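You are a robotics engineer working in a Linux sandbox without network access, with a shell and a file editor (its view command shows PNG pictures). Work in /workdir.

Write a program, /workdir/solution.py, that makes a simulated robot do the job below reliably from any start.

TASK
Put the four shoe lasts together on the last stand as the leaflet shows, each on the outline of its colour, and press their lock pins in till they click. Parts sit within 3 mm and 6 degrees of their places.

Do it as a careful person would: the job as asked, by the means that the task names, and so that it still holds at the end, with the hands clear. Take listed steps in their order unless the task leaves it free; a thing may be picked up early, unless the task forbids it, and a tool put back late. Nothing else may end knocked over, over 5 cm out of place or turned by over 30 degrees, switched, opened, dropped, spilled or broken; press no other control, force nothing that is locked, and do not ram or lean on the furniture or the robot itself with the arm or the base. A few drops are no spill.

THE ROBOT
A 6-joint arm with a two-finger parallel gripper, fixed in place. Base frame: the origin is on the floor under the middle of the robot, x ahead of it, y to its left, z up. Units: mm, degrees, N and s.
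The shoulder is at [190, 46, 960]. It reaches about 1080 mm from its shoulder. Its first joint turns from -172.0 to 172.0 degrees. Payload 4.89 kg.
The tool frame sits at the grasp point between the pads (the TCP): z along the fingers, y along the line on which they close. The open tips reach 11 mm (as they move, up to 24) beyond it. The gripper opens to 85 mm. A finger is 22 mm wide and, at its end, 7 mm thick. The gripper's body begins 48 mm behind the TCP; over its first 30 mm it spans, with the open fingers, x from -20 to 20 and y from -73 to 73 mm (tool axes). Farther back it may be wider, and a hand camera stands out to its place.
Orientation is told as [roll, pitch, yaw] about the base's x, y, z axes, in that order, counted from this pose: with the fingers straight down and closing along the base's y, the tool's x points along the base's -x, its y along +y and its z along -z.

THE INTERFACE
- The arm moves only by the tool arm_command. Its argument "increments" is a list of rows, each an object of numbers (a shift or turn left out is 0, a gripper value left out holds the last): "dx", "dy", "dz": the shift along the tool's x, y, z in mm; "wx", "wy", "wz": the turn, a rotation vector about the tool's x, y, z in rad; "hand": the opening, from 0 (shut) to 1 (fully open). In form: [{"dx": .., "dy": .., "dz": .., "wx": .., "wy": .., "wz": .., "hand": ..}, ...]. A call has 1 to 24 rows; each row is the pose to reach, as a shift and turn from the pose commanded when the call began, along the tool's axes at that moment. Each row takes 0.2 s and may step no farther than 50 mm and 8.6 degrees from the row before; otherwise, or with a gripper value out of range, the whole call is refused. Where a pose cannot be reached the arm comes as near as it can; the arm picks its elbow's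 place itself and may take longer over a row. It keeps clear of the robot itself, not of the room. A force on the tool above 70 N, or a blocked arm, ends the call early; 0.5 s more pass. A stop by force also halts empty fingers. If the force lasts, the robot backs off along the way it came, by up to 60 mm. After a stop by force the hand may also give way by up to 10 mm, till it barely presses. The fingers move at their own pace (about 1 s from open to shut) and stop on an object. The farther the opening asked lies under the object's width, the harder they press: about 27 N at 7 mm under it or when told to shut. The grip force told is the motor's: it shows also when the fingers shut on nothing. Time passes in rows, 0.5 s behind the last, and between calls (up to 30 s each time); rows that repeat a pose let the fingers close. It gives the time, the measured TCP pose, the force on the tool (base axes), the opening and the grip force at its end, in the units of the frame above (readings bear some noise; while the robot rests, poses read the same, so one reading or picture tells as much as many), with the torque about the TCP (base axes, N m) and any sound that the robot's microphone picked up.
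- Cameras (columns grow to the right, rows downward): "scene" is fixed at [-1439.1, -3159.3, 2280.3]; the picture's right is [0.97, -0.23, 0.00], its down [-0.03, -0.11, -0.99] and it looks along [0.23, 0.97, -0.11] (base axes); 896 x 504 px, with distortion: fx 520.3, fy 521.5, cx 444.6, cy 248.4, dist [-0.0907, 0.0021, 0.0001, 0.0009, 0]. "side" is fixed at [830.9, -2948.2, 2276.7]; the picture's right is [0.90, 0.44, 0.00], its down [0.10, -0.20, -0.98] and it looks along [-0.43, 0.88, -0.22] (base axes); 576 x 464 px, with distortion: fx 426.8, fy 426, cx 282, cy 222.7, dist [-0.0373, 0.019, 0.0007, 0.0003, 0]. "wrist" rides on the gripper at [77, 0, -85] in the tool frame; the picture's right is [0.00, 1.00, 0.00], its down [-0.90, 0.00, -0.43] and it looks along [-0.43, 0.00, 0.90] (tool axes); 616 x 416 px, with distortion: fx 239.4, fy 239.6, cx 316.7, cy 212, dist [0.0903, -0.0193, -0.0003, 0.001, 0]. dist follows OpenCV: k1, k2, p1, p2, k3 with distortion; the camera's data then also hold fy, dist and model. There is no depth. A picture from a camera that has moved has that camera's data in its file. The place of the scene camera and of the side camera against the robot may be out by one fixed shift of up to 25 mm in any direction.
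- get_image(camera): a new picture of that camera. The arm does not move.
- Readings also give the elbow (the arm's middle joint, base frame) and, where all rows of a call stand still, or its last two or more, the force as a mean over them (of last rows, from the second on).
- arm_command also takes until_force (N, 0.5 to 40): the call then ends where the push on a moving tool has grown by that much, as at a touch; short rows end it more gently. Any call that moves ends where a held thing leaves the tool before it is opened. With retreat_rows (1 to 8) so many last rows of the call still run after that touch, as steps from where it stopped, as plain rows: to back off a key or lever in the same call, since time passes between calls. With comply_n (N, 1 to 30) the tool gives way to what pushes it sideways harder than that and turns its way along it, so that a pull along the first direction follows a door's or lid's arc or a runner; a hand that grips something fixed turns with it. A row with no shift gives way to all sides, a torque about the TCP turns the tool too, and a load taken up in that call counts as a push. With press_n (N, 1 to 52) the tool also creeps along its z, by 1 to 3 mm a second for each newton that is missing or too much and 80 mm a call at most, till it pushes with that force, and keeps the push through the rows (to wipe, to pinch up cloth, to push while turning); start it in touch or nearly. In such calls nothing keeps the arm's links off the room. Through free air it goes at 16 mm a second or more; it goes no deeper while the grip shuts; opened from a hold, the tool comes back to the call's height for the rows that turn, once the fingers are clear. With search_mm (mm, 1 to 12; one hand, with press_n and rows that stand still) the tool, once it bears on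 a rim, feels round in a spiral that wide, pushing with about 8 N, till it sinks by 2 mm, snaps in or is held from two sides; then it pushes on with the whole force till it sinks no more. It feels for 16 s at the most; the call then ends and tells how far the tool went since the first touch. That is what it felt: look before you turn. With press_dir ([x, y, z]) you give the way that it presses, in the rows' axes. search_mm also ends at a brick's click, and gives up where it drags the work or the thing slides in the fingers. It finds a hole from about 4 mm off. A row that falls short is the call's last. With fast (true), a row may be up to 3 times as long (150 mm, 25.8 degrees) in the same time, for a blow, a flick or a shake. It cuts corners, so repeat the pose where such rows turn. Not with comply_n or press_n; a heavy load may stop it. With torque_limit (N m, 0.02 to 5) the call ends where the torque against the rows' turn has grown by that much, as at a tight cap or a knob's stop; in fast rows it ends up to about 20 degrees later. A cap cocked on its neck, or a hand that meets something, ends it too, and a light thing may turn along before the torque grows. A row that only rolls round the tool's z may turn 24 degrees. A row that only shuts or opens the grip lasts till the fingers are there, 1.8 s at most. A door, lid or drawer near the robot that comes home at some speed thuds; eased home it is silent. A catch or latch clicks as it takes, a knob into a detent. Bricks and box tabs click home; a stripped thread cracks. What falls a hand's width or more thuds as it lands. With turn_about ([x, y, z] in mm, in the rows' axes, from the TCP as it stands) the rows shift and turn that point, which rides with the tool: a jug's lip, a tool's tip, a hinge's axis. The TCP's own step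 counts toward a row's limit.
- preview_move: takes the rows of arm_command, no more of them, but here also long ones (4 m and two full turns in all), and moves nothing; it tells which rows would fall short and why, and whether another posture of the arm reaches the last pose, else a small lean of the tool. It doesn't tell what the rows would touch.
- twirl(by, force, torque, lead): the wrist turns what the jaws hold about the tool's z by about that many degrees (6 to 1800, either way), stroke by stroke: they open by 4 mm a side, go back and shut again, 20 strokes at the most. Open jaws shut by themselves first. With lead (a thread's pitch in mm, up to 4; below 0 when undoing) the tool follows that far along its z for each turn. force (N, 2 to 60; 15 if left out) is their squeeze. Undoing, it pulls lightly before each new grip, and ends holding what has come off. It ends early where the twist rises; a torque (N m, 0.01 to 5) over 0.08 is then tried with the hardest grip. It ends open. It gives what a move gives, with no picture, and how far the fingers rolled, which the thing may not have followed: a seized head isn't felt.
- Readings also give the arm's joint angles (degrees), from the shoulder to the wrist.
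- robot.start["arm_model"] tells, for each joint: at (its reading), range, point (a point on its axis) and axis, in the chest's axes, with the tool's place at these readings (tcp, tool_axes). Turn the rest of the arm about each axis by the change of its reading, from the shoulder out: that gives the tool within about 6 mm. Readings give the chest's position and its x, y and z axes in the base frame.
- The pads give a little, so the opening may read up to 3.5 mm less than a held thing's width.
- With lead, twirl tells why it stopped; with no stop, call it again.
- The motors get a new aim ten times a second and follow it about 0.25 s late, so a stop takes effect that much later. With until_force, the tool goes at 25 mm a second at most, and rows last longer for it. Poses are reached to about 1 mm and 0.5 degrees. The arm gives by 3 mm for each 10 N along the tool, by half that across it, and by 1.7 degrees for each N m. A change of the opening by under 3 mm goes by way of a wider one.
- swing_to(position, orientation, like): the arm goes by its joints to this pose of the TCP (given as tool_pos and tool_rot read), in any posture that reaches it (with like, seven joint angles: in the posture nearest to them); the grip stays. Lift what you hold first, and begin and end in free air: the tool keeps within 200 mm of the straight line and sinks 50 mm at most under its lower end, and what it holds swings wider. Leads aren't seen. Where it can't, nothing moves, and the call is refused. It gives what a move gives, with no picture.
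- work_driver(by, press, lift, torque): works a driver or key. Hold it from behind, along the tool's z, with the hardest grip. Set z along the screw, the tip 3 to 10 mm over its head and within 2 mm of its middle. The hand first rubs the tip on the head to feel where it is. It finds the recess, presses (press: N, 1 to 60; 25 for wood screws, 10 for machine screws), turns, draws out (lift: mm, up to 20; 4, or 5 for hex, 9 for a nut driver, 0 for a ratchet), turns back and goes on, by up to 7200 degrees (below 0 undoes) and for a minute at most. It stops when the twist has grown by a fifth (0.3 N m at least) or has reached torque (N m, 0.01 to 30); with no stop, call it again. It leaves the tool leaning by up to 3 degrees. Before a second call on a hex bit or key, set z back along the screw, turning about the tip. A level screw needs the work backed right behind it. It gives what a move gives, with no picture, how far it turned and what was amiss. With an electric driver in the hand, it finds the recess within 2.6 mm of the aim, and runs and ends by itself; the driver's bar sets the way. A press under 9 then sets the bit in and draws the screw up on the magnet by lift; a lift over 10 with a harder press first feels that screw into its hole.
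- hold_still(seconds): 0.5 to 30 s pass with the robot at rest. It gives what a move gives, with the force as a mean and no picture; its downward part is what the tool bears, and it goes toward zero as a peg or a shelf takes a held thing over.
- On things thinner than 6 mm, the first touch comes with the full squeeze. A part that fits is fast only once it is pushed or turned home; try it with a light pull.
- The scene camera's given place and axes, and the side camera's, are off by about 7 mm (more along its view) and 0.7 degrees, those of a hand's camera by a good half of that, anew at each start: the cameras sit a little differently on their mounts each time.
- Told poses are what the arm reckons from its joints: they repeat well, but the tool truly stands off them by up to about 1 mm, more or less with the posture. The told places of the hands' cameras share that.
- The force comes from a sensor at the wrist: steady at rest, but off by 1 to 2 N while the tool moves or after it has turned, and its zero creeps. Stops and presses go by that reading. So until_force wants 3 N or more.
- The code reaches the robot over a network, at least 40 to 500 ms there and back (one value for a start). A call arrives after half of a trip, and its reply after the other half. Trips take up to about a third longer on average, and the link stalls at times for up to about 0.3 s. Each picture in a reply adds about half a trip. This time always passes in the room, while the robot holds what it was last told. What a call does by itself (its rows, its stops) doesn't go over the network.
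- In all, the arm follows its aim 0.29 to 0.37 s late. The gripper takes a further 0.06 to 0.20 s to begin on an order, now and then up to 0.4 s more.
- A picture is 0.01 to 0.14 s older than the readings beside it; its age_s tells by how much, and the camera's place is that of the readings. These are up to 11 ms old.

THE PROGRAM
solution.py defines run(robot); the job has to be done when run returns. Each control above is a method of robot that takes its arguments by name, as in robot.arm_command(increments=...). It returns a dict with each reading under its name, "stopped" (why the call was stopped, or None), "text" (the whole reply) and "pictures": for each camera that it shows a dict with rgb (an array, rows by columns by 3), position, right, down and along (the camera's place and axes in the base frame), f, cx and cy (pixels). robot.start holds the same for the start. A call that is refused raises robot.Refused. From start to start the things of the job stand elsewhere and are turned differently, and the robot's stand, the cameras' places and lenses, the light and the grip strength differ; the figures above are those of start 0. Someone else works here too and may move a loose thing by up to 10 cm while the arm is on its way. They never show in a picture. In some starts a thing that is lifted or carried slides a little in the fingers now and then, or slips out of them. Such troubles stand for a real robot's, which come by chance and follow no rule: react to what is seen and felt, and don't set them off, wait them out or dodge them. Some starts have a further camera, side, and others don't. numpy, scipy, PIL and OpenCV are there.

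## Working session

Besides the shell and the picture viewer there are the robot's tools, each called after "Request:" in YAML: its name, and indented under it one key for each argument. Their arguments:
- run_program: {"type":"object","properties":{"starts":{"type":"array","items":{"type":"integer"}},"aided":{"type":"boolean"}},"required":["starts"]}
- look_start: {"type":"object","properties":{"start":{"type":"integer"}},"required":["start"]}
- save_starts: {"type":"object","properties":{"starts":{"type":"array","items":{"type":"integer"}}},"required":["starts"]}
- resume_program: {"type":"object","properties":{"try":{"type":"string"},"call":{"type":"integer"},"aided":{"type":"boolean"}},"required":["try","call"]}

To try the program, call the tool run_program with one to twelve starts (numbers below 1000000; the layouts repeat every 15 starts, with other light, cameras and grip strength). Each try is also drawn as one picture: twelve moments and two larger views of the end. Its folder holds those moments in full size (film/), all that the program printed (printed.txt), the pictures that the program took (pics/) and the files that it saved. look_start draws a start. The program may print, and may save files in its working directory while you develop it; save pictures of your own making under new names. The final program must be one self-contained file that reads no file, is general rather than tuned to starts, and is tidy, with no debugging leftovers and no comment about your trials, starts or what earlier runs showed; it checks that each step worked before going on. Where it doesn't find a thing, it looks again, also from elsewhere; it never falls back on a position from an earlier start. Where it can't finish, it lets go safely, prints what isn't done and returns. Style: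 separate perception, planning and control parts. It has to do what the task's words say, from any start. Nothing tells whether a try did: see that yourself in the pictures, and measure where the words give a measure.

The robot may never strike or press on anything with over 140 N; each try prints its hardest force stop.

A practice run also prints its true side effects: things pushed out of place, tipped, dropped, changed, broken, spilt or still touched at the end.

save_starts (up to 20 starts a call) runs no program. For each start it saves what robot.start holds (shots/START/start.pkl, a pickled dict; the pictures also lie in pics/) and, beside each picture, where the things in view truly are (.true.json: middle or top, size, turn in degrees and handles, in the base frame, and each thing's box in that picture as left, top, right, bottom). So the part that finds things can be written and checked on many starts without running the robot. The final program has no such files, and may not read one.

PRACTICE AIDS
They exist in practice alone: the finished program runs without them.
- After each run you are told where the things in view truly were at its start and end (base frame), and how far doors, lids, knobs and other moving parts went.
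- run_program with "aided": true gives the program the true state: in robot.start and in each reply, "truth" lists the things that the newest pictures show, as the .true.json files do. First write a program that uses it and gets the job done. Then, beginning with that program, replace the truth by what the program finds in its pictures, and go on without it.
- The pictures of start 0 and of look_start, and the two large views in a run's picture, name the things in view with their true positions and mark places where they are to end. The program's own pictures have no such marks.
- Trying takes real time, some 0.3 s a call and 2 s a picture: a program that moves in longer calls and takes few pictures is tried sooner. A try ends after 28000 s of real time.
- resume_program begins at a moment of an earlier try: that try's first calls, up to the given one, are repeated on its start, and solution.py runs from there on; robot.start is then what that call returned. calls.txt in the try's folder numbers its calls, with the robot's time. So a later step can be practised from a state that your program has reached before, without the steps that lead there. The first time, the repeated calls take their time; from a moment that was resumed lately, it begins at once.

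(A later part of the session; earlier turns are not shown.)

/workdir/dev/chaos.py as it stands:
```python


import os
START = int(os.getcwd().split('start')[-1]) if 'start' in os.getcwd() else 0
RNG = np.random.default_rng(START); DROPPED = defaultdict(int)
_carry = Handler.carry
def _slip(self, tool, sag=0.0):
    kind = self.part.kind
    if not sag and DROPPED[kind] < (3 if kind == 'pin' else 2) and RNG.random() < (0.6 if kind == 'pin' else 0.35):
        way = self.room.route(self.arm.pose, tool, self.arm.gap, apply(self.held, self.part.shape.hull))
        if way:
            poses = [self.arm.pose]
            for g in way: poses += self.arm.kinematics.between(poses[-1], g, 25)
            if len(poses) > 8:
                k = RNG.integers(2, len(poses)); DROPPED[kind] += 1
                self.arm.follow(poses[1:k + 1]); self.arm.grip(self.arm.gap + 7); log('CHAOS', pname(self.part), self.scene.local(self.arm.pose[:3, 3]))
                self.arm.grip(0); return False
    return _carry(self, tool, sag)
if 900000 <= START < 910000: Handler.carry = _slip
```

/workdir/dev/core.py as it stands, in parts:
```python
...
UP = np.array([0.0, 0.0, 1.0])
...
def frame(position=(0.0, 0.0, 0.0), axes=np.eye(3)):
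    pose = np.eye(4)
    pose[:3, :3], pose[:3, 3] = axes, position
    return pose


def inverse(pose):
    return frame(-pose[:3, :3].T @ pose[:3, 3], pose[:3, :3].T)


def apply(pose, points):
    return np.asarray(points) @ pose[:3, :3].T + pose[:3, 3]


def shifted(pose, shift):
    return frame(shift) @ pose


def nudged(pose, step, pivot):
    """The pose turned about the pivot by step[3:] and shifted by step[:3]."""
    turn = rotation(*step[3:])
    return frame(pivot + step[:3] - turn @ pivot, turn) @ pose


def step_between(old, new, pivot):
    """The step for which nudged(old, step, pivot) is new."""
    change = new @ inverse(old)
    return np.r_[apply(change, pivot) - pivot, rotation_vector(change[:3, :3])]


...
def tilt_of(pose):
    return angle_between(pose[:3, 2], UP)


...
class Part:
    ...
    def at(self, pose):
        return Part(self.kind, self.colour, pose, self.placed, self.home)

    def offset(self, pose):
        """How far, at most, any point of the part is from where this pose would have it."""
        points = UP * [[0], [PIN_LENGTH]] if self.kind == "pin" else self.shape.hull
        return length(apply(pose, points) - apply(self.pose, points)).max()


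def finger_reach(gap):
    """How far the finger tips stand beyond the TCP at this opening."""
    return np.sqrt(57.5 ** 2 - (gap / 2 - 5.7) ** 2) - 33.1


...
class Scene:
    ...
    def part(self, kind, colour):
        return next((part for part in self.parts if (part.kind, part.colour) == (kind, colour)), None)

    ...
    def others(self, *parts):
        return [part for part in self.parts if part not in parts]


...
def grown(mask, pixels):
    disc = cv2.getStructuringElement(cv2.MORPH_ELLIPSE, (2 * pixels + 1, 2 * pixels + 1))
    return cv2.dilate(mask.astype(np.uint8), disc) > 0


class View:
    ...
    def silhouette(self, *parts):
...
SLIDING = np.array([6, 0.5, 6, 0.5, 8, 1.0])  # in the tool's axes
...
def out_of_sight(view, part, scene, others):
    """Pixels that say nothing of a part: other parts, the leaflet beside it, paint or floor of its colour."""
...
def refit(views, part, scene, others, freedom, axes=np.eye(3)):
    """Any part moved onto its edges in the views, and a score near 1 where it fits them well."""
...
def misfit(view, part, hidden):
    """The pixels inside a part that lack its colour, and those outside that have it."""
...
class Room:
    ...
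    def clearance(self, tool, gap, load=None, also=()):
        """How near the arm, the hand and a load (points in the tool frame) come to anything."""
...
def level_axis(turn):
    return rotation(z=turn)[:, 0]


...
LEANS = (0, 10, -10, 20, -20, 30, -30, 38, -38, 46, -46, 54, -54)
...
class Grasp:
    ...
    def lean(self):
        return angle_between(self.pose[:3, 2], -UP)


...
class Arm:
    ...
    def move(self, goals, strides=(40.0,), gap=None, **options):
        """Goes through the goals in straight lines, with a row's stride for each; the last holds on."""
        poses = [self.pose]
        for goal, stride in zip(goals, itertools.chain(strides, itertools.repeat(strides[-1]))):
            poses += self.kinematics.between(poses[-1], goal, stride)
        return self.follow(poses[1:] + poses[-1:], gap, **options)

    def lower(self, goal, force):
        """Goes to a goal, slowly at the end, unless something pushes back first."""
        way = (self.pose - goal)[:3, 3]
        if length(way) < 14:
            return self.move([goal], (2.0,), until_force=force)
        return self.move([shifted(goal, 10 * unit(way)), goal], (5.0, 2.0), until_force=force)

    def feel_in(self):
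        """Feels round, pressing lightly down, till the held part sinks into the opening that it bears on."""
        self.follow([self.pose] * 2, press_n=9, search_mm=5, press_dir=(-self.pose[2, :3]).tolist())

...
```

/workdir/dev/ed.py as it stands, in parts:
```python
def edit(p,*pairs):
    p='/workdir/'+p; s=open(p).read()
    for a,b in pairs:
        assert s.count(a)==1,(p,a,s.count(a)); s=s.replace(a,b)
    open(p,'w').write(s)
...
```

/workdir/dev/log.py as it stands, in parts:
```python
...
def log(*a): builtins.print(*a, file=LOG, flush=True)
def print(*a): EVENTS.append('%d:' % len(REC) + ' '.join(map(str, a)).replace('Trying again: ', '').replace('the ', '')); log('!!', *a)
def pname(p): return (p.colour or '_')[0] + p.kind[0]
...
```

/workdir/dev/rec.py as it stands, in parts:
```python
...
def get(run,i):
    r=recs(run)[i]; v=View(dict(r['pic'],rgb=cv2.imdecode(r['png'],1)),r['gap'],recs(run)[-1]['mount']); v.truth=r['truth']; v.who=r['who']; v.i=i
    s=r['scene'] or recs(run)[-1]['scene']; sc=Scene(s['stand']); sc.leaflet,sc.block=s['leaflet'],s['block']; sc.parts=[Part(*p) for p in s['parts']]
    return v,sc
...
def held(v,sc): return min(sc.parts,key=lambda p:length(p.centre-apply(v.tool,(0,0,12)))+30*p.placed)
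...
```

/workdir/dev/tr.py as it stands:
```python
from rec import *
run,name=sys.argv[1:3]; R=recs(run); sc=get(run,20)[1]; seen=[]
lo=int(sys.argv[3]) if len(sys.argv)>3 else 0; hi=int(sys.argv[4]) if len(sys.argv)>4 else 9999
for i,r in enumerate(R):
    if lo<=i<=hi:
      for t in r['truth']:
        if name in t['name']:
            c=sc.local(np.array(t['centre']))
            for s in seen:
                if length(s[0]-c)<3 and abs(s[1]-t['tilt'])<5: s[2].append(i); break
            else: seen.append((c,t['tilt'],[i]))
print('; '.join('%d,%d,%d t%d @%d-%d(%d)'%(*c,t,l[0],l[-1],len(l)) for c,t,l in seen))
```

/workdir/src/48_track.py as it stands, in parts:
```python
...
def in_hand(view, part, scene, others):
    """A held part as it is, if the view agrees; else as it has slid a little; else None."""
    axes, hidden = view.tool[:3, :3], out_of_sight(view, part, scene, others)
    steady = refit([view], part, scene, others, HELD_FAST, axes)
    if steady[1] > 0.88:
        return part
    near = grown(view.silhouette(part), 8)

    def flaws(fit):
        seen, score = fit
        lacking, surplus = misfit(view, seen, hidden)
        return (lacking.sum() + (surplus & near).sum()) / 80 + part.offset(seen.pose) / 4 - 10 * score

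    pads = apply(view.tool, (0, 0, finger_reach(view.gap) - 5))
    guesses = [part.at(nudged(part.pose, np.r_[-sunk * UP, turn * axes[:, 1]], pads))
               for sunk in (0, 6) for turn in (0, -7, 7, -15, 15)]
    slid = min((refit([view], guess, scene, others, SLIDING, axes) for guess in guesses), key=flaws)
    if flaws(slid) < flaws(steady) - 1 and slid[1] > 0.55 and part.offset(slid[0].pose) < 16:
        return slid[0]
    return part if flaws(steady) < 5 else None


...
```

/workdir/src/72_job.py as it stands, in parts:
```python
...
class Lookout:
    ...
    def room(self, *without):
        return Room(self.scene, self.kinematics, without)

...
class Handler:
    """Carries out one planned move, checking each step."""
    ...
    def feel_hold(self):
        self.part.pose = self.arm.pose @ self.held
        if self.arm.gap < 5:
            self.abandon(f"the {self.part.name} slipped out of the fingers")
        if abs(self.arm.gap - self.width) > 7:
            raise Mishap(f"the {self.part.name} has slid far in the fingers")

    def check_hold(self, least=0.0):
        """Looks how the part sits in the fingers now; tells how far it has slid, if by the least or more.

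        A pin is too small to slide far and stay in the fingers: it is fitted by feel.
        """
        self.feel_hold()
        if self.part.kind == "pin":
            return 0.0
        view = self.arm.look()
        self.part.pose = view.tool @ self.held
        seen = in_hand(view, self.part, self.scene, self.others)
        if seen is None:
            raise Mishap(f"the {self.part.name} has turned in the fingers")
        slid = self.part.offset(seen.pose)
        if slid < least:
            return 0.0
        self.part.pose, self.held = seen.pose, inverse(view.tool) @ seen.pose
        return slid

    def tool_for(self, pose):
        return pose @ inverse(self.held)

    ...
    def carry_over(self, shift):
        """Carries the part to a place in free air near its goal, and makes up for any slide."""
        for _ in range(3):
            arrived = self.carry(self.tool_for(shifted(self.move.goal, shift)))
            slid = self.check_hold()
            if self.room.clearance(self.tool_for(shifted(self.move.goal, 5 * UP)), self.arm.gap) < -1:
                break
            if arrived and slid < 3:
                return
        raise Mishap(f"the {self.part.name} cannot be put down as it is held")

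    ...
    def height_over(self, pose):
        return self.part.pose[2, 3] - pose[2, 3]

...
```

Request:
run_program:
  starts: [900022,900038,131,132,133,134]
  aided: true

```text
start 900022: the program ran to its end; ended at 2263 s after 969 calls; force stops 0; side effects: none; picture: runs/018_start900022/film.png
truly, at the start (base frame, mm): green last heel middle [564.0, 200.0, 774.0], turned -74.0 degrees; green last forepart middle [571.0, -329.0, 751.0], turned -115.0 degrees; green instep block middle [960.0, 125.0, 763.0], turned -50.0 degrees; yellow last heel middle [941.0, -480.0, 774.0], turned -106.0 degrees; yellow last forepart middle [614.0, 357.0, 751.0], turned 41.0 degrees; yellow instep block middle [888.0, -583.0, 763.0], turned -82.0 degrees; blue last heel middle [801.0, 114.0, 774.0], turned -7.0 degrees; blue last forepart middle [655.0, -575.0, 751.0], turned -26.0 degrees; blue instep block middle [768.0, 317.0, 763.0], turned 122.0 degrees; orange last heel middle [706.0, -398.0, 774.0], turned 23.0 degrees; orange last forepart middle [584.0, 66.0, 751.0], turned 125.0 degrees; orange instep block middle [796.0, -502.0, 763.0], turned -9.0 degrees; lock pin middle [617.0, -138.0, 755.0], turned -176.0 degrees; lock pin middle [831.0, -396.0, 755.0], turned -93.0 degrees; pin block middle [570.0, -135.0, 749.0], turned -90.0 degrees
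truly, at the end (base frame, mm): green last heel middle [785.0, -3.0, 786.0], turned -180.0 degrees; green last forepart middle [722.0, -4.0, 763.0], turned -180.0 degrees; green instep block middle [735.0, -4.0, 797.0], turned -180.0 degrees; yellow last heel middle [786.0, -91.0, 786.0], turned -180.0 degrees; yellow last forepart middle [718.0, -91.0, 763.0], turned 180.0 degrees; yellow instep block middle [733.0, -92.0, 797.0], turned -180.0 degrees; blue last heel middle [787.0, -179.0, 786.0], turned -180.0 degrees; blue last forepart middle [716.0, -180.0, 763.0], turned -180.0 degrees; blue instep block middle [732.0, -179.0, 797.0], turned -180.0 degrees; orange last heel middle [788.0, -267.0, 786.0], turned -180.0 degrees; orange last forepart middle [712.0, -267.0, 763.0], turned 180.0 degrees; orange instep block middle [729.0, -267.0, 797.0], turned 180.0 degrees; lock pin middle [782.0, -91.0, 815.0], turned -122.0 degrees; lock pin middle [782.0, -179.0, 815.0], turned 146.0 degrees; lock pin middle [782.0, -267.0, 815.0], turned -48.0 degrees; lock pin middle [782.0, -3.0, 815.0], turned 102.0 degrees
placed 16 clicks 4 looks 260 t 2262.4 cpu 138 | p slipped o|183:green instep slipped o|188:grip on green instep i|205:lock pin slipped out o|221:lock pin slipped out o|230:lock pin slipped out o|246:grip on lock pin is no|260:Done: four lasts are t

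start 900038: the program ran to its end; ended at 1514 s after 706 calls; force stops 0; side effects: none; picture: runs/018_start900038/film.png
truly, at the start (base frame, mm): green last heel middle [789.0, 507.0, 774.0], turned -47.0 degrees; green last forepart middle [889.0, -87.0, 751.0], turned -89.0 degrees; green instep block middle [895.0, 275.0, 763.0], turned 112.0 degrees; yellow last heel middle [667.0, -280.0, 774.0], turned -128.0 degrees; yellow last forepart middle [695.0, 296.0, 751.0], turned 104.0 degrees; yellow instep block middle [1001.0, -320.0, 763.0], turned 112.0 degrees; blue last heel middle [698.0, 198.0, 774.0], turned 171.0 degrees; blue last forepart middle [683.0, -422.0, 751.0], turned -147.0 degrees; blue instep block middle [808.0, 350.0, 763.0], turned 103.0 degrees; orange last heel middle [587.0, -236.0, 774.0], turned -22.0 degrees; orange last forepart middle [541.0, 202.0, 751.0], turned -170.0 degrees; orange instep block middle [799.0, -372.0, 763.0], turned -67.0 degrees; lock pin middle [528.0, -14.0, 755.0], turned 111.0 degrees; lock pin middle [518.0, -135.0, 755.0], turned -22.0 degrees; lock pin middle [730.0, -286.0, 755.0], turned 128.0 degrees; lock pin middle [601.0, 114.0, 755.0], turned -168.0 degrees
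truly, at the end (base frame, mm): green last heel middle [785.0, 98.0, 786.0], turned -179.0 degrees; green last forepart middle [722.0, 97.0, 763.0], turned -180.0 degrees; green instep block middle [736.0, 97.0, 797.0], turned -180.0 degrees; yellow last heel middle [787.0, 9.0, 786.0], turned -179.0 degrees; yellow last forepart middle [719.0, 9.0, 763.0], turned 180.0 degrees; yellow instep block middle [734.0, 9.0, 797.0], turned 180.0 degrees; blue last heel middle [787.0, -79.0, 786.0], turned 180.0 degrees; blue last forepart middle [716.0, -80.0, 763.0], turned -180.0 degrees; blue instep block middle [731.0, -79.0, 797.0], turned 180.0 degrees; orange last heel middle [788.0, -166.0, 786.0], turned 180.0 degrees; orange last forepart middle [713.0, -167.0, 763.0], turned -180.0 degrees; orange instep block middle [730.0, -167.0, 797.0], turned -180.0 degrees; lock pin middle [782.0, 9.0, 815.0], turned 17.0 degrees; lock pin middle [782.0, -166.0, 815.0], turned 104.0 degrees; lock pin middle [782.0, -79.0, 815.0], turned 159.0 degrees; lock pin middle [782.0, 97.0, 815.0], turned -175.0 degrees
placed 16 clicks 4 looks 182 t 1514.1 cpu 110 |  slipped ou|117:blue instep slipped ou|129:lock pin slipped out o|142:something has been mov|143:lock pin slipped out o|156:something has been mov|157:lock pin slipped out o|182:Done: four lasts are t

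start 131: the program ran to its end; ended at 1005 s after 448 calls; force stops 0; side effects: none; picture: runs/018_start131/film.png
truly, at the start (base frame, mm): green last heel middle [915.0, 131.0, 774.0], turned -64.0 degrees; green last forepart middle [907.0, -127.0, 751.0], turned 77.0 degrees; green instep block middle [657.0, 30.0, 763.0], turned -37.0 degrees; yellow last heel middle [909.0, -445.0, 774.0], turned 112.0 degrees; yellow last forepart middle [641.0, 321.0, 751.0], turned -151.0 degrees; yellow instep block middle [755.0, -591.0, 763.0], turned 173.0 degrees; blue last heel middle [888.0, 54.0, 774.0], turned -69.0 degrees; blue last forepart middle [702.0, -463.0, 751.0], turned 150.0 degrees; blue instep block middle [938.0, 225.0, 763.0], turned -97.0 degrees; orange last heel middle [828.0, -423.0, 774.0], turned 13.0 degrees; orange last forepart middle [739.0, 171.0, 751.0], turned -153.0 degrees; orange instep block middle [961.0, -564.0, 763.0], turned -47.0 degrees; lock pin middle [613.0, 144.0, 755.0], turned 26.0 degrees; lock pin middle [578.0, 71.0, 755.0], turned -159.0 degrees; lock pin middle [736.0, -351.0, 755.0], turned -178.0 degrees; lock pin middle [655.0, -186.0, 755.0], turned -31.0 degrees
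truly, at the end (base frame, mm): green last heel middle [835.0, -3.0, 786.0], turned -180.0 degrees; green last forepart middle [772.0, -3.0, 763.0], turned 180.0 degrees; green instep block middle [786.0, -3.0, 797.0], turned -180.0 degrees; yellow last heel middle [837.0, -91.0, 786.0], turned 180.0 degrees; yellow last forepart middle [769.0, -91.0, 763.0], turned 180.0 degrees; yellow instep block middle [785.0, -91.0, 797.0], turned 180.0 degrees; blue last heel middle [630.0, 296.0, 755.0], turned 167.0 degrees; blue last forepart middle [767.0, -180.0, 763.0], turned -180.0 degrees; blue instep block middle [672.0, 266.0, 771.0], turned -92.0 degrees; orange last heel middle [838.0, -267.0, 786.0], turned 179.0 degrees; orange last forepart middle [762.0, -267.0, 763.0], turned -180.0 degrees; orange instep block middle [961.0, -564.0, 763.0], turned -47.0 degrees; lock pin middle [613.0, 144.0, 755.0], turned 26.0 degrees; lock pin middle [578.0, 71.0, 755.0], turned -159.0 degrees; lock pin middle [736.0, -351.0, 755.0], turned -178.0 degrees; lock pin middle [655.0, -186.0, 755.0], turned -31.0 degrees
placed 9 clicks 0 looks 160 t 1005.1 cpu 76 | 68:feel|74:feel|75:blue instep has turned |128:blue instep has turned|160:Not done, as a heel is

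start 132: the program ran to its end; ended at 1374 s after 580 calls; force stops 0; side effects: none; picture: runs/018_start132/film.png
truly, at the start (base frame, mm): green last heel middle [523.0, 240.0, 774.0], turned -53.0 degrees; green last forepart middle [952.0, -467.0, 751.0], turned 78.0 degrees; green instep block middle [823.0, 278.0, 763.0], turned -174.0 degrees; yellow last heel middle [748.0, -406.0, 774.0], turned 87.0 degrees; yellow last forepart middle [738.0, 422.0, 751.0], turned 180.0 degrees; yellow instep block middle [716.0, -324.0, 763.0], turned 58.0 degrees; blue last heel middle [542.0, 322.0, 774.0], turned 40.0 degrees; blue last forepart middle [613.0, -509.0, 751.0], turned -98.0 degrees; blue instep block middle [725.0, 163.0, 763.0], turned 143.0 degrees; orange last heel middle [510.0, -372.0, 774.0], turned -116.0 degrees; orange last forepart middle [538.0, 141.0, 751.0], turned 4.0 degrees; orange instep block middle [715.0, -518.0, 763.0], turned 44.0 degrees; lock pin middle [511.0, -297.0, 755.0], turned 99.0 degrees; lock pin middle [576.0, -271.0, 755.0], turned -21.0 degrees; lock pin middle [629.0, -403.0, 755.0], turned -107.0 degrees; lock pin middle [803.0, -266.0, 755.0], turned 76.0 degrees
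truly, at the end (base frame, mm): green last heel middle [735.0, 47.0, 786.0], turned 180.0 degrees; green last forepart middle [671.0, 47.0, 763.0], turned 180.0 degrees; green instep block middle [686.0, 47.0, 797.0], turned 180.0 degrees; yellow last heel middle [736.0, -41.0, 786.0], turned -180.0 degrees; yellow last forepart middle [669.0, -41.0, 763.0], turned -180.0 degrees; yellow instep block middle [684.0, -40.0, 797.0], turned 180.0 degrees; blue last heel middle [738.0, -129.0, 786.0], turned 180.0 degrees; blue last forepart middle [666.0, -129.0, 763.0], turned 180.0 degrees; blue instep block middle [682.0, -128.0, 797.0], turned 179.0 degrees; orange last heel middle [739.0, -217.0, 786.0], turned -179.0 degrees; orange last forepart middle [663.0, -217.0, 763.0], turned 180.0 degrees; orange instep block middle [680.0, -217.0, 797.0], turned -179.0 degrees; lock pin middle [732.0, -217.0, 815.0], turned 143.0 degrees; lock pin middle [732.0, -129.0, 815.0], turned -20.0 degrees; lock pin middle [732.0, -41.0, 815.0], turned -127.0 degrees; lock pin middle [836.0, -297.0, 749.0], turned -138.0 degrees
placed 15 clicks 3 looks 188 t 1374.3 cpu 218 | 72:green instep slipped ou|94:lock pin slipped out of|106:lock pin slipped out o|188:Not done, as a pin is

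start 133: the program ran to its end; ended at 838 s after 416 calls; force stops 0; side effects: none; picture: runs/018_start133/film.png
truly, at the start (base frame, mm): green last heel middle [800.0, 421.0, 774.0], turned 101.0 degrees; green last forepart middle [613.0, -270.0, 751.0], turned 112.0 degrees; green instep block middle [1016.0, 195.0, 763.0], turned -73.0 degrees; yellow last heel middle [953.0, -289.0, 774.0], turned 56.0 degrees; yellow last forepart middle [930.0, 385.0, 751.0], turned 176.0 degrees; yellow instep block middle [805.0, -351.0, 763.0], turned 89.0 degrees; blue last heel middle [815.0, 167.0, 774.0], turned -163.0 degrees; blue last forepart middle [656.0, -469.0, 751.0], turned 154.0 degrees; blue instep block middle [926.0, -19.0, 763.0], turned 121.0 degrees; orange last heel middle [593.0, -373.0, 774.0], turned 68.0 degrees; orange last forepart middle [652.0, 164.0, 751.0], turned 44.0 degrees; orange instep block middle [912.0, -507.0, 763.0], turned 98.0 degrees; lock pin middle [799.0, 248.0, 755.0], turned -99.0 degrees; lock pin middle [753.0, 168.0, 755.0], turned -24.0 degrees; lock pin middle [563.0, -160.0, 755.0], turned 79.0 degrees; lock pin middle [875.0, -129.0, 755.0], turned -95.0 degrees
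truly, at the end (base frame, mm): green last heel middle [835.0, 47.0, 786.0], turned 179.0 degrees; green last forepart middle [771.0, 47.0, 763.0], turned -180.0 degrees; green instep block middle [785.0, 47.0, 797.0], turned 180.0 degrees; yellow last heel middle [836.0, -41.0, 786.0], turned -180.0 degrees; yellow last forepart middle [768.0, -41.0, 763.0], turned -180.0 degrees; yellow instep block middle [783.0, -41.0, 797.0], turned 180.0 degrees; blue last heel middle [837.0, -129.0, 786.0], turned -180.0 degrees; blue last forepart middle [766.0, -130.0, 763.0], turned -180.0 degrees; blue instep block middle [781.0, -129.0, 797.0], turned -180.0 degrees; orange last heel middle [838.0, -217.0, 786.0], turned -180.0 degrees; orange last forepart middle [763.0, -218.0, 763.0], turned -179.0 degrees; orange instep block middle [779.0, -217.0, 797.0], turned 180.0 degrees; lock pin middle [832.0, -41.0, 815.0], turned -102.0 degrees; lock pin middle [832.0, 47.0, 815.0], turned -26.0 degrees; lock pin middle [832.0, -217.0, 815.0], turned 79.0 degrees; lock pin middle [832.0, -129.0, 815.0], turned -100.0 degrees
placed 16 clicks 4 looks 111 t 837.4 cpu 39 | 85:feel|111:Done: four lasts are t

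start 134: the program ran to its end; ended at 1132 s after 531 calls; force stops 0; side effects: none; picture: runs/018_start134/film.png
truly, at the start (base frame, mm): green last heel middle [697.0, 220.0, 774.0], turned -49.0 degrees; green last forepart middle [703.0, -678.0, 751.0], turned -170.0 degrees; green instep block middle [880.0, 156.0, 763.0], turned -85.0 degrees; yellow last heel middle [661.0, -435.0, 774.0], turned -70.0 degrees; yellow last forepart middle [537.0, 183.0, 751.0], turned 161.0 degrees; yellow instep block middle [655.0, -524.0, 763.0], turned 43.0 degrees; blue last heel middle [834.0, 70.0, 774.0], turned 111.0 degrees; blue last forepart middle [540.0, -563.0, 751.0], turned -108.0 degrees; blue instep block middle [745.0, 129.0, 763.0], turned -14.0 degrees; orange last heel middle [801.0, -365.0, 774.0], turned -166.0 degrees; orange last forepart middle [700.0, 401.0, 751.0], turned -34.0 degrees; orange instep block middle [906.0, -507.0, 763.0], turned 178.0 degrees; lock pin middle [510.0, 40.0, 755.0], turned -176.0 degrees; lock pin middle [784.0, -246.0, 755.0], turned 61.0 degrees; lock pin middle [658.0, 65.0, 755.0], turned -11.0 degrees; lock pin middle [829.0, -84.0, 755.0], turned 81.0 degrees
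truly, at the end (base frame, mm): green last heel middle [735.0, -3.0, 786.0], turned 180.0 degrees; green last forepart middle [672.0, -4.0, 763.0], turned -180.0 degrees; green instep block middle [685.0, -3.0, 797.0], turned -180.0 degrees; yellow last heel middle [736.0, -91.0, 786.0], turned 180.0 degrees; yellow last forepart middle [668.0, -92.0, 763.0], turned 180.0 degrees; yellow instep block middle [683.0, -91.0, 797.0], turned 180.0 degrees; blue last heel middle [737.0, -179.0, 786.0], turned -180.0 degrees; blue last forepart middle [666.0, -180.0, 763.0], turned 180.0 degrees; blue instep block middle [681.0, -180.0, 797.0], turned -180.0 degrees; orange last heel middle [738.0, -267.0, 786.0], turned -180.0 degrees; orange last forepart middle [663.0, -268.0, 763.0], turned -180.0 degrees; orange instep block middle [679.0, -268.0, 797.0], turned -180.0 degrees; lock pin middle [732.0, -3.0, 815.0], turned -178.0 degrees; lock pin middle [732.0, -267.0, 815.0], turned -105.0 degrees; lock pin middle [732.0, -179.0, 815.0], turned -10.0 degrees; lock pin middle [732.0, -91.0, 815.0], turned 75.0 degrees
placed 16 clicks 4 looks 125 t 1132.1 cpu 47 | 18:orange heel has turned |28:yellow heel slipped out|70:green forepart slipped |111:lock pin slipped out o|125:Done: four lasts are t
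```

```bash
cd /workdir/dev; export OMP_NUM_THREADS=1; python ev.py 131 | cut -c1-700 | head -3; awk '/LOOK 66 /,/LOOK 76 /' ../runs/018_start131/log.txt | grep -v "travel" | cut -c1-190; python rec.py held 131 67 68 72 73 74
```

```text
13:U16 13:FIT bh 18:FIT gh 23:FIT oh 28:FIT yh 36:U16 36:FIT yf 41:FIT bf 46:FIT of 51:FIT gf 59:U16 59:FIT gi 64:FIT yi "feel" slid 
70:FIT bi "feel" slid None lose bi[-13,-373,1 t26/0] "in the fingers." 77:U15 lose bh[-40,430,-12 t0/0] 83:U14 86:U14 89:U14 101:U14 110:U14 113:U14 124:U16 bi/23 
124:PARK bi(24,-341,56 t23 l13) slid None lose bi[-2,17,7 t22/23] "in the fingers." lose bh[-168,45,-19 t92/0] 130:U14 133:U14 136:U14 145:U14 148:U14 156:U14 159:U14 "pin, orange pin." 
  LOOK 66 grip<fit<carry_out<advance
  refit grip<fit<carry_out<advance yi score 1.00 [ 0.1  0.4 -0.2  0.   0.3 -0.1] TRUE-me [-0.5 -0.8  0. ] yaw 0 tilt 0/0
    carry<carry_over<fit t450 [ 83.  -43.8 113.1] short [-1.7  0.2 -1.1  0.3 -0.2 -0. ] F [ 0.1 -0.2 -0.4] gap 39.2 25.5   
  LOOK 67 check_hold<carry_over<fit<carry_out
  refit in_hand<check_hold<carry_over yi score 0.98 [-0.  0. -0.  0.  0. -0.] TRUE-me [-0.1 -0.2 -0.4] yaw 0 tilt 1/0
    enter<fit<carry_out t452 [ 21.4 -43.2 110.8] short [-0.1 -0.3  0.6 -0.2 -0.2 -0. ] F [-1.   0.1 -0.3] gap 39.2 25.5   
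    lower<enter<fit t455 [ 21.1 -43.2  98.2] short [ 0.2 -0.3  0.  -0.2  0.3 -0. ] F [ 0.5  0.6 -0.2] gap 39.2 25.8   
    lower<enter<fit t457 [ 20.7 -44.3  89.8] short [ 0.6  0.7  2.6  0.3  0.2 -0. ] F [-0.6  0.2  1.1] gap 38.8 25.6 row 7: the force on the tool changed   
    feel_in<enter<fit t462 [ 22.3 -44.6  76.5] short [ -1.5   0.3 -13.3  -0.2  -0.6  -0.1] F [-0.4 -0.2  1.4] gap 38.8 26.3 row 2: it sank and bears again, or is  
!! feel
  LOOK 68 check_hold<enter<fit<carry_out
  refit in_hand<check_hold<enter yi score 0.28 [ 0.  -0.   0.  -0.  -0.   0.1] TRUE-me [-3.8 -0.5 -2.2] yaw -1 tilt 12/0
!! slid yi [ -2.8   0.1   1.   -0.5 -10.7  -0.4] TRUE-me [ 0.2 -0.8 -0.4] yaw -0 tilt 12/11
    enter<fit<carry_out t464 [ 17.1 -44.5  79.5] short [ 0.6  0.1 -0.5  0.1  0.  -0. ] F [ 1.  -0.5 -1.7] gap 38.8 25.5   
    lower<enter<fit t466 [ 17.  -43.7  72.3] short [-0.4  0.3 -0.2  0.1 -0.1 -0. ] F [0.2 0.6 0.1] gap 38.8 25.6   
  LOOK 69 check_hold<enter<fit<carry_out
  refit in_hand<check_hold<enter yi score 0.97 [-0.  0. -0. -0.  0. -0.] TRUE-me [ 0.6 -0.4 -0.1] yaw 0 tilt 1/0
    lower<set_down<fit t469 [ 16.6 -43.3  47.6] short [ 0.  -0.1  2.9 -0.   0.  -0. ] F [-0.4  0.1  3.3] gap 38.8 25.7   
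    grip<release<fit<carry_out t471 [ 16.6 -43.4  47.6] short [ 0.   0.1  0.   0.1 -0.  -0. ] F [-0.3  0.1 -0.5] gap 60.8 0.0   
    withdraw<release<fit t473 [ 16.4 -43.3 124.9] short [ 0.2 -0.1 -2.7  0.   0.  -0. ] F [ 0.2  0.3 -1.1] gap 60.8 0.0   
  LOOK 70 fit<carry_out<advance
MOVE fit bi [-124.9 -374.6    2.7] tilt 0 cost 3.4 lean 10 width 42.2 gap 57 axis [ 0. -1. -0.] tip [18.5 -0.1  3.9]
  LOOK 71 take_aim<carry_out<advance
  refit take_aim<carry_out<advance bi score 1.00 [ 0.4 -0.2 -0.  -0.   0.   0.3] TRUE-me [-0.6  0.1 -0.1] yaw 0 tilt 0/0
    grip<come_down<carry_out<advance t480 [-123.1 -371.5   98.5] short [ 0.1 -0.1  0.1  0.1 -0.  -0.1] F [-3.   0.4  3.5] gap 57.2 0.1   
    come_down<carry_out<advance t482 [-124.6 -370.8   58.7] short [-0.1 -0.  -0.2 -0.1  0.1 -0.1] F [ 0.2 -0.4  0.4] gap 57.2 0.0   
    come_down<carry_out<advance t485 [-124.8 -370.7   20.4] short [ 0.1 -0.1  0.5 -0.   0.  -0.1] F [ 0.1 -0.6  0.4] gap 57.2 0.1   
    lower<come_down<carry_out t487 [-125.3 -370.8   13.9] short [ 0.6 -0.  -0.  -0.   0.  -0.1] F [-0.2  0.5 -0.9] gap 57.2 0.0   
    grip<grip<fit<carry_out t489 [-125.3 -370.9   14.2] short [ 0.   0.1  0.3 -0.1  0.   0. ] F [-0.6  0.7 -0.8] gap 41.2 25.3   
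  LOOK 72 grip<fit<carry_out<advance
  refit grip<fit<carry_out<advance bi score 1.00 [ 0.4  0.2 -0.1 -0.3  0.4  0.5] TRUE-me [-0.2 -0.2 -0.1] yaw -0 tilt 0/0
    carry<carry_over<fit t494 [ 81.6  45.4 111.7] short [ 1.  -1.3 -2.5  0.  -0.2  0.4] F [ 2.5  0.1 -4.9] gap 41.2 25.6   
  LOOK 73 check_hold<carry_over<fit<carry_out
  refit in_hand<check_hold<carry_over bi score 0.95 [ 0. -0.  0. -0. -0.  0.] TRUE-me [ 0.4 -0.1  0.4] yaw -0 tilt 1/0
    enter<fit<carry_out t496 [ 23.5  43.7 110.1] short [-0.9  0.4 -0.1  0.  -0.2 -0. ] F [ 1.2 -0.2 -4.6] gap 41.2 25.1   
    lower<enter<fit t499 [22.1 44.8 98.6] short [ 0.5 -0.7  0.4  0.   0.3 -0. ] F [ 1.  -0.3 -0.4] gap 41.2 25.4   
    lower<enter<fit t501 [22.3 43.8 90. ] short [ 0.3  0.3  2.8  0.   0.4 -0. ] F [-0.2  0.3  0. ] gap 40.8 24.8 row 7: the force on the tool changed   
    feel_in<enter<fit t505 [23.5 44.1 80.1] short [-0.9 -0.3 -9.9  0.3 -2.   0.2] F [-0.5  0.6  0.9] gap 40.4 24.3 row 2: it sank and bears again, or is  
!! feel
  LOOK 74 check_hold<enter<fit<carry_out
  refit in_hand<check_hold<enter bi score 0.05 [ 0.   0.1  0.  -0.  -0.   0.1] TRUE-me [-4.8 -0.7 -9.4] yaw -0 tilt 26/2
!! slid bi None TRUE-me [-4.8 -0.6 -9.4] yaw -0 tilt 26/2
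    carry<put_aside<carry_out t511 [  24.3 -338.9   83.8] short [ 0.2  0.6 -0.2  0.1  0.  -0.2] F [-2.5  0.2  2.3] gap 40.4 23.9   
    lower<put_aside<carry_out t513 [  23.8 -339.    69. ] short [ 0.5  0.1 55.   0.  -0.   0. ] F [-0.4  0.1 -0.3] gap 40.4 24.7 row 5: the force on the tool changed   
    grip<put_aside<carry_out<advance t515 [  24.6 -339.    69.3] short [-0.8  0.   0.3  0.   0.   0. ] F [ 0.1  0.3 -0.2] gap 85.2 0.1   
    withdraw<put_aside<carry_out t517 [  24.2 -339.2  149.7] short [ 0.4  0.2  0.4  0.  -0.   0. ] F [ 0.4  0.4 -0.4] gap 85.2 0.0   
!! lose bi TRUE-me [ -13.2 -372.6    0.7] yaw -83 tilt 26/0
!! Trying again: the blue instep has turned in the fingers.
  LOOK 75 _views_from<look_at<follow_leads<recover
  LOOK 76 _views_from<look_at<follow_leads<recover
```

View /workdir/m.png

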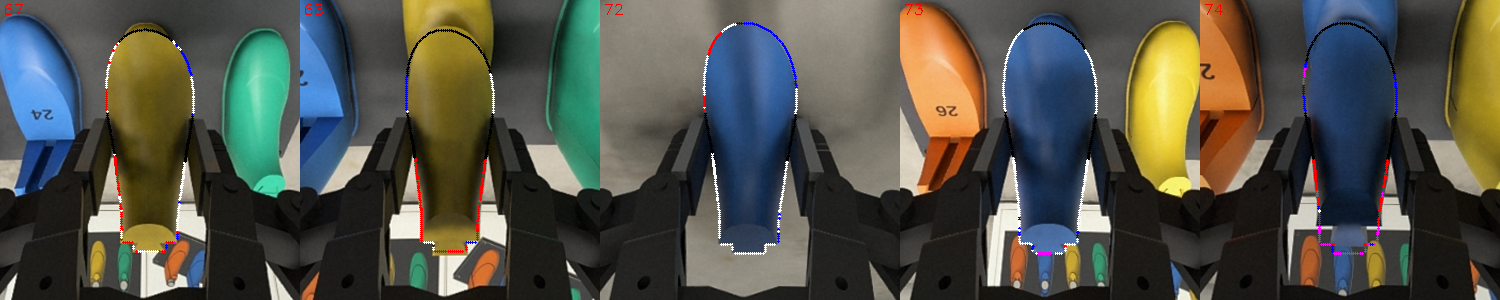

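```bash
cd /workdir/dev; cat > catches.py <<'E'
import glob,re,sys,numpy as np
from collections import Counter
n=Counter()
for f in sorted(sum([glob.glob(f'/workdir/runs/{a}*/log.txt') for a in sys.argv[1:]],[])):
    L=open(f).read().split('\n'); cur=None
    for i,l in enumerate(L):
        if l.startswith('MOVE'): cur=l.split()[2]; lean=re.search(r'lean (\d+)',l); n[cur[1]]+=l.split()[1]=='fit'
        if 'feel_in<' in l[:14] and cur:
            n['feel'+cur[1]]+=1
            if cur[1] not in 'fi': continue
            g=lambda l,k:np.array(re.findall(r'\[([^\]]*)\]',l)[k].split(),float)
            p=next(x for x in L[i-1::-1] if 'short' in x)
            t=next((re.search(r'tilt (\S+)',x).group(1) for x in L[i:i+5] if 'TRUE-me' in x),'?')
            print(f.split('/')[-2].replace('start',''),cur,'l'+(lean.group(1) if lean else ''),'short',g(p,1)[:3],'stop' if 'row' in p else '','feel d',(g(l,0)-g(p,0)).round(1),'tilt',t)
print(n)
E
python catches.py 011 012 013 014 015 016 017 018
```

```text
014_101 oi l0 short [ 0.4 -0.7  6.8] stop feel d [  3.   -0.3 -45.8] tilt 1/1
015_107 gi l0 short [-0.   0.1  4.9] stop feel d [  1.3  -1.2 -10.8] tilt 18/1
015_122 bi l0 short [ 0.5 -0.1 11.1] stop feel d [  0.3  -1.9 -44.7] tilt 1/1
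015_125 oi l0 short [0.2 0.1 6.9] stop feel d [  3.2  -1.1 -44.2] tilt 1/1
016_900017 gi l0 short [ 0.4 -0.3  6.7] stop feel d [ 4.3 -4.5 -5.1] tilt 5/0
018_131 yi l10 short [0.6 0.7 2.6] stop feel d [  1.6  -0.3 -13.3] tilt 12/0
018_131 bi l10 short [0.3 0.3 2.8] stop feel d [ 1.2  0.3 -9.9] tilt 26/2
018_133 gi l0 short [0.8 0.2 6.5] stop feel d [  1.   -2.  -45.1] tilt 0/1
018_900038 oi l0 short [ 0.9 -0.5  6.6] stop feel d [  1.7  -2.5 -45.4] tilt 1/1
Counter({'h': 159, 'p': 156, 'f': 155, 'i': 142, 'feeli': 9, 'feelh': 5})
```

```bash
cd /workdir/dev; export OMP_NUM_THREADS=1; cat > bias.py <<'E'
import glob,re,sys,numpy as np
from collections import defaultdict
np.set_printoptions(precision=2,suppress=True)
D=defaultdict(list)
g=lambda l,k:np.array(re.findall(r'\[([^\]]*)\]',l)[k].split(),float)
for f in sorted(sum([glob.glob(f'/workdir/runs/{a}*/log.txt') for a in sys.argv[1:]],[])):
    L=open(f).read().split('\n'); cur=None; k=0
    for i,l in enumerate(L):
        if l.startswith('MOVE'): cur=l.split()[2][1] if l.split()[1]=='fit' else None; k=0
        if not cur: continue
        if 'refit in_hand<check_hold<carry_over' in l and 'TRUE' in l and abs(g(l,1)).max()<2.5: D[cur,'true-me'].append(g(l,1))
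        if l.startswith('    enter<fit') and k==0: D[cur,'at16'].append(g(l,1)[:3])
        if l.startswith('    lower<enter'):
            k+=1
            if k<3: D[cur,'low%d'%k].append(g(l,1)[:3]); D[cur,'F%d'%k].append(g(l,2))
for k in sorted(D): 
    if k[1][0]!='F': print(k,len(D[k]),np.mean(D[k],0),np.std(D[k],0))
E
python bias.py 012 013 014 015 016 017 018
```

```text
('f', 'at16') 100 [-0.01  0.09 -0.09] [0.34 0.42 0.39]
('f', 'low1') 100 [ 0.08 -0.08  0.13] [0.31 0.34 0.34]
('f', 'low2') 100 [-0.02  0.03  0.  ] [0.33 0.32 0.34]
('f', 'true-me') 130 [-0.1   0.04 -0.07] [0.62 0.72 0.5 ]
('h', 'at16') 103 [ 0.01 -0.01  0.03] [0.42 0.34 0.41]
('h', 'low1') 103 [0.   0.01 0.02] [0.44 0.35 0.4 ]
('h', 'low2') 103 [0.24 0.03 0.19] [0.31 0.37 0.97]
('h', 'true-me') 139 [ 0.    0.13 -0.11] [0.59 0.76 0.55]
('i', 'at16') 93 [ 0.01  0.03 -0.09] [0.37 0.35 0.39]
('i', 'low1') 93 [ 0.03 -0.08  0.15] [0.34 0.34 0.33]
('i', 'low2') 93 [ 0.06 -0.04  0.66] [0.38 0.32 1.92]
('i', 'true-me') 125 [ 0.12 -0.   -0.32] [0.59 0.67 0.53]
('p', 'at16') 82 [ 0.14 -0.11  0.05] [0.39 0.41 0.36]
('p', 'low1') 82 [-0.01  0.01 -0.03] [0.29 0.27 0.39]
('p', 'low2') 82 [ 0.17 -0.04  0.63] [0.29 0.25 0.29]
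('p', 'true-me') 38 [-1.19  0.91  0.62] [0.72 0.39 0.88]
```

```bash
cd /workdir/dev; export OMP_NUM_THREADS=1; cat t28.py; cat > t35.py <<'E'
from rec import *
for run,i in (('018_start131',74),('018_start131',68)):
    v,sc=get(run,i); p=held(v,sc); others=sc.others(p); axes=v.tool[:3,:3]; hid=out_of_sight(v,p,sc,others); near=grown(v.silhouette(p),8)
    pads=apply(v.tool,(0,0,finger_reach(v.gap)-5))
    for turn in (0,-7,7,-15,15,-24,24,-33,33):
        g=p.at(nudged(p.pose,np.r_[0,0,0,turn*axes[:,1]],pads)); s,score=refit([v],g,sc,others,SLIDING,axes); l,su=misfit(v,s,hid)
        print(i,turn,'%.2f'%score,'tilt %.0f off %.0f'%(tilt_of(s.pose),p.offset(s.pose)),l.sum(),(su&near).sum(),step_between(p.pose,s.pose,p.centre))
E
python t35.py
```

```text
from rec import *
import core
from multiprocessing import Pool
def one(run):
    R=recs(run); H=None; out=[]
    for i,r in enumerate(R[:130]):
        if r['who'].startswith('grip'):
            v,sc=get(run,i); p=held(v,sc); H=None
            if p.kind!='pin': H=inverse(v.tool)@refit([v],p,sc,sc.others(p),SQUEEZED)[0].pose; key=p.kind,p.colour
        elif r['who'].startswith(('check_hold','view_hold','enter')) and H is not None:
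            v,sc=get(run,i); p=sc.part(*key); p.pose=v.tool@H; s=in_hand(v,p,sc,sc.others(p)); q=s or p
            ts=[t for t in v.truth if p.kind in t['name'] and p.colour in t['name']]
            if not ts: continue
            mid=(p.shape.points.min(0)+p.shape.points.max(0))/2
            e=ts[0]['centre']-apply(q.pose,mid); ent='enter' in r['who']
            out.append((run[-3:],i,pname(p),ent,s is None,p.offset(q.pose),e,ts[0]['tilt']-tilt_of(q.pose),wrapped(ts[0]['yaw']-heading(q.pose[:3,0])),refit([v],q,sc,sc.others(p),HELD_FAST)[1]))
            if not ent or p.offset(q.pose)>4.5: H=inverse(v.tool)@q.pose
    return out
O=sum(Pool(2).map(one,[d.split('/')[-1] for a in sys.argv[1:] for d in sorted(glob.glob('/workdir/runs/'+a+'*'))]),[])
for o in O:
    if o[4] or length(o[6])>2.3 or abs(o[7])>2 or (o[3] and o[5]>2): print(*o[:5],'off %.1f'%o[5],o[6],'%.1f %.1f s%.2f'%o[7:])
for ent in (False,True):
    A=[o for o in O if o[3]==ent and not o[4]]; print(ent,len(A),'rms %.2f tilt %.2f yaw %.2f score %.2f changed %d'%(np.sqrt(np.mean([o[6]@o[6] for o in A])),np.std([o[7] for o in A]),np.std([o[8] for o in A]),np.mean([o[9] for o in A]),sum(o[5]>0 for o in A)))
74 0 0.72 tilt 24 off 23 350 149 [ -2.3   0.3  -2.1  -0.5 -22.3  -0.5]
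74 -7 0.63 tilt 20 off 19 651 19 [  0.4   0.3  -0.7  -0.5 -18.5  -0.6]
74 7 0.84 tilt 26 off 26 207 216 [ -3.6   0.4  -2.8  -0.6 -24.3  -0.4]
74 -15 0.62 tilt 20 off 19 646 19 [  0.4   0.3  -0.7  -0.4 -18.5  -0.6]
74 15 0.62 tilt 20 off 19 643 19 [  0.6   0.4  -0.8  -0.7 -18.1  -0.7]
74 -24 0.78 tilt 25 off 25 222 200 [ -3.3   0.3  -2.6  -0.6 -23.7  -0.4]
74 24 0.71 tilt 14 off 26 0 728 [12.   0.1 -9.7 -0.2 15.4 -1. ]
74 -33 0.84 tilt 26 off 26 208 216 [ -3.6   0.4  -2.8  -0.6 -24.6  -0.4]
74 33 0.66 tilt 17 off 30 0 765 [14.2 -0.1 -9.9  0.2 18.5 -0.9]
68 0 0.99 tilt 11 off 10 0 0 [ -2.8   0.3   0.8  -0.4 -10.7  -0.4]
68 -7 0.99 tilt 11 off 10 0 0 [ -2.8   0.3   0.8  -0.4 -10.8  -0.4]
68 7 0.99 tilt 11 off 10 0 0 [ -2.8   0.3   0.8  -0.4 -10.8  -0.4]
68 -15 0.99 tilt 11 off 10 0 0 [ -2.8   0.3   0.8  -0.4 -10.8  -0.4]
68 15 0.98 tilt 11 off 10 0 0 [ -2.7   0.3   0.8  -0.4 -10.7  -0.4]
68 -24 0.98 tilt 11 off 10 0 0 [ -2.8   0.3   0.8  -0.4 -10.8  -0.4]
68 24 0.99 tilt 11 off 10 0 0 [ -2.7   0.3   0.7  -0.4 -10.6  -0.4]
68 -33 0.84 tilt 14 off 13 0 21 [ -4.2   0.3   0.4  -0.3 -13.6  -0.3]
68 33 0.31 tilt 0 off 4 28 21 [ 3.8  0.4  0.1 -0.5  0.6 -0.1]
```

```bash
cd /workdir; export OMP_NUM_THREADS=1; python - <<'E'
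exec(open('dev/ed.py').read())
edit('src/48_track.py',('for sunk in (0, 6) for turn in (0, -7, 7, -15, 15)]','for sunk in (0, 6) for turn in (0, -7, 7, -15, 15, -28, 28)]'),
(' and slid[1] > 0.55 and part.offset(slid[0].pose) < 16:',' and slid[1] > 0.55:'),
('else as it has slid a little; else None','else as it has slid; else None'))
edit('src/72_job.py',
('''            if self.room.clearance(self.tool_for(shifted(self.move.goal, 5 * UP)), self.arm.gap) < -1:''','''            if slid > 16 or self.room.clearance(self.tool_for(shifted(self.move.goal, 5 * UP)), self.arm.gap) < -1:'''),
('''                self.feel_hold()
                self.arm.feel_in()
''','''                self.feel_hold()
                if self.part.kind == "pin" or self.height_over(mouth) > -1.5:
                    self.arm.feel_in()
'''))
E
cat > dev/probe.py <<'E'


_enter = Handler.enter; NPROBE = [START]; PROBED = set()
def _probe(self, mouth):
    if self.part.kind in ('forepart', 'instep') and self.part.name not in PROBED:
        PROBED.add(self.part.name); NPROBE[0] += 1
        d, base = [((1, 0), 0.5), ((0, 1), 0.7), ((-1, 0), 0.4), ((0, -1), 0.7)][NPROBE[0] % 4]; out = []
        self.arm.move([self.tool_for(shifted(mouth, 16 * UP))], (20.0,))
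        for s in np.arange(0, 4, 0.4 if d[0] >= 0 else 0.3):
            m = mouth @ frame((base + d[0] * s, d[1] * s, 0))
            self.arm.move([self.tool_for(shifted(m, 4 * UP))], (4.0,))
            a = apply(inverse(mouth), (self.arm.pose @ self.held)[:3, 3])
            ok = self.arm.lower(self.tool_for(shifted(m, -4 * UP)), 5)
            b = apply(inverse(mouth), (self.arm.pose @ self.held)[:3, 3])
            out.append('%.1f,%.1f%s' % (*((a + b) / 2)[:2], '' if ok else ' STOP z%.1f' % b[2]))
            self.arm.move([shifted(self.arm.pose, (4 - b[2]) * UP)], (4.0,))
            if not ok: break
        log('PROBE', pname(self.part), d, ' '.join(out[-3:]))
        self.arm.move([self.tool_for(shifted(mouth, 16 * UP))], (20.0,))
        return False
    return _enter(self, mouth)
if 910000 <= START < 920000: Handler.enter = _probe
def _offaim(self, mouth):
    if self.part.name not in PROBED:
        if self.part.kind != 'pin': PROBED.add(self.part.name)
        a = RNG.uniform(0, 360); e = level_axis(a) * RNG.uniform(1.5, 3.5); log('OFFAIM', e); mouth = mouth @ frame(e)
    return _enter(self, mouth)
if 920000 <= START < 930000:
    Handler.enter = _offaim
    if START % 2: LEANS = LEANS[1:]
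E
./build.sh dev/log.py dev/chaos.py dev/probe.py; cd dev; python ev.py 132 | tail -2 | cut -c1-900; python tr.py 132 "lock pin" | cut -c1-600
```

```text
104:FIT _p(86,318,10 t0 l0) lose _p[136,-85,-105 t68/1] "of the fingers." 108:U15 _p/68 111:U15 _p/68 117:U16 _p/68 _p/68 
117:FIT _p(138,186,10 t0 l0) press _p -0.3 119:FIT _p(109,270,0 t69 l30) press _p -0.3 lose _p[0,-1,-1 t68/69] 127:U15 133:U16 _p/68 lose _p[0,-1,-1 t68/69] 142:U15 148:U16 _p/68 lose _p[0,-1,-1 t68/69] 157:U15 160:U15 163:U15 166:U15 169:U15 175:U15 178:U15 181:U15 187:U16 _p/68 "fitted: green pin." 
203,212,2 t0 @0-103(28); 138,186,2 t0 @0-118(55); 86,318,2 t0 @0-105(41); -88,181,2 t0 @0-93(40); -121,212,-3 t68 @94-187(64); -17,132,64 t0 @104-187(50); 112,276,-3 t67 @106-120(15); -17,44,67 t1 @119-119(1); -17,44,62 t0 @121-183(30); -17,-43,67 t1 @121-121(1); -17,-43,62 t0 @122-182(29)
```

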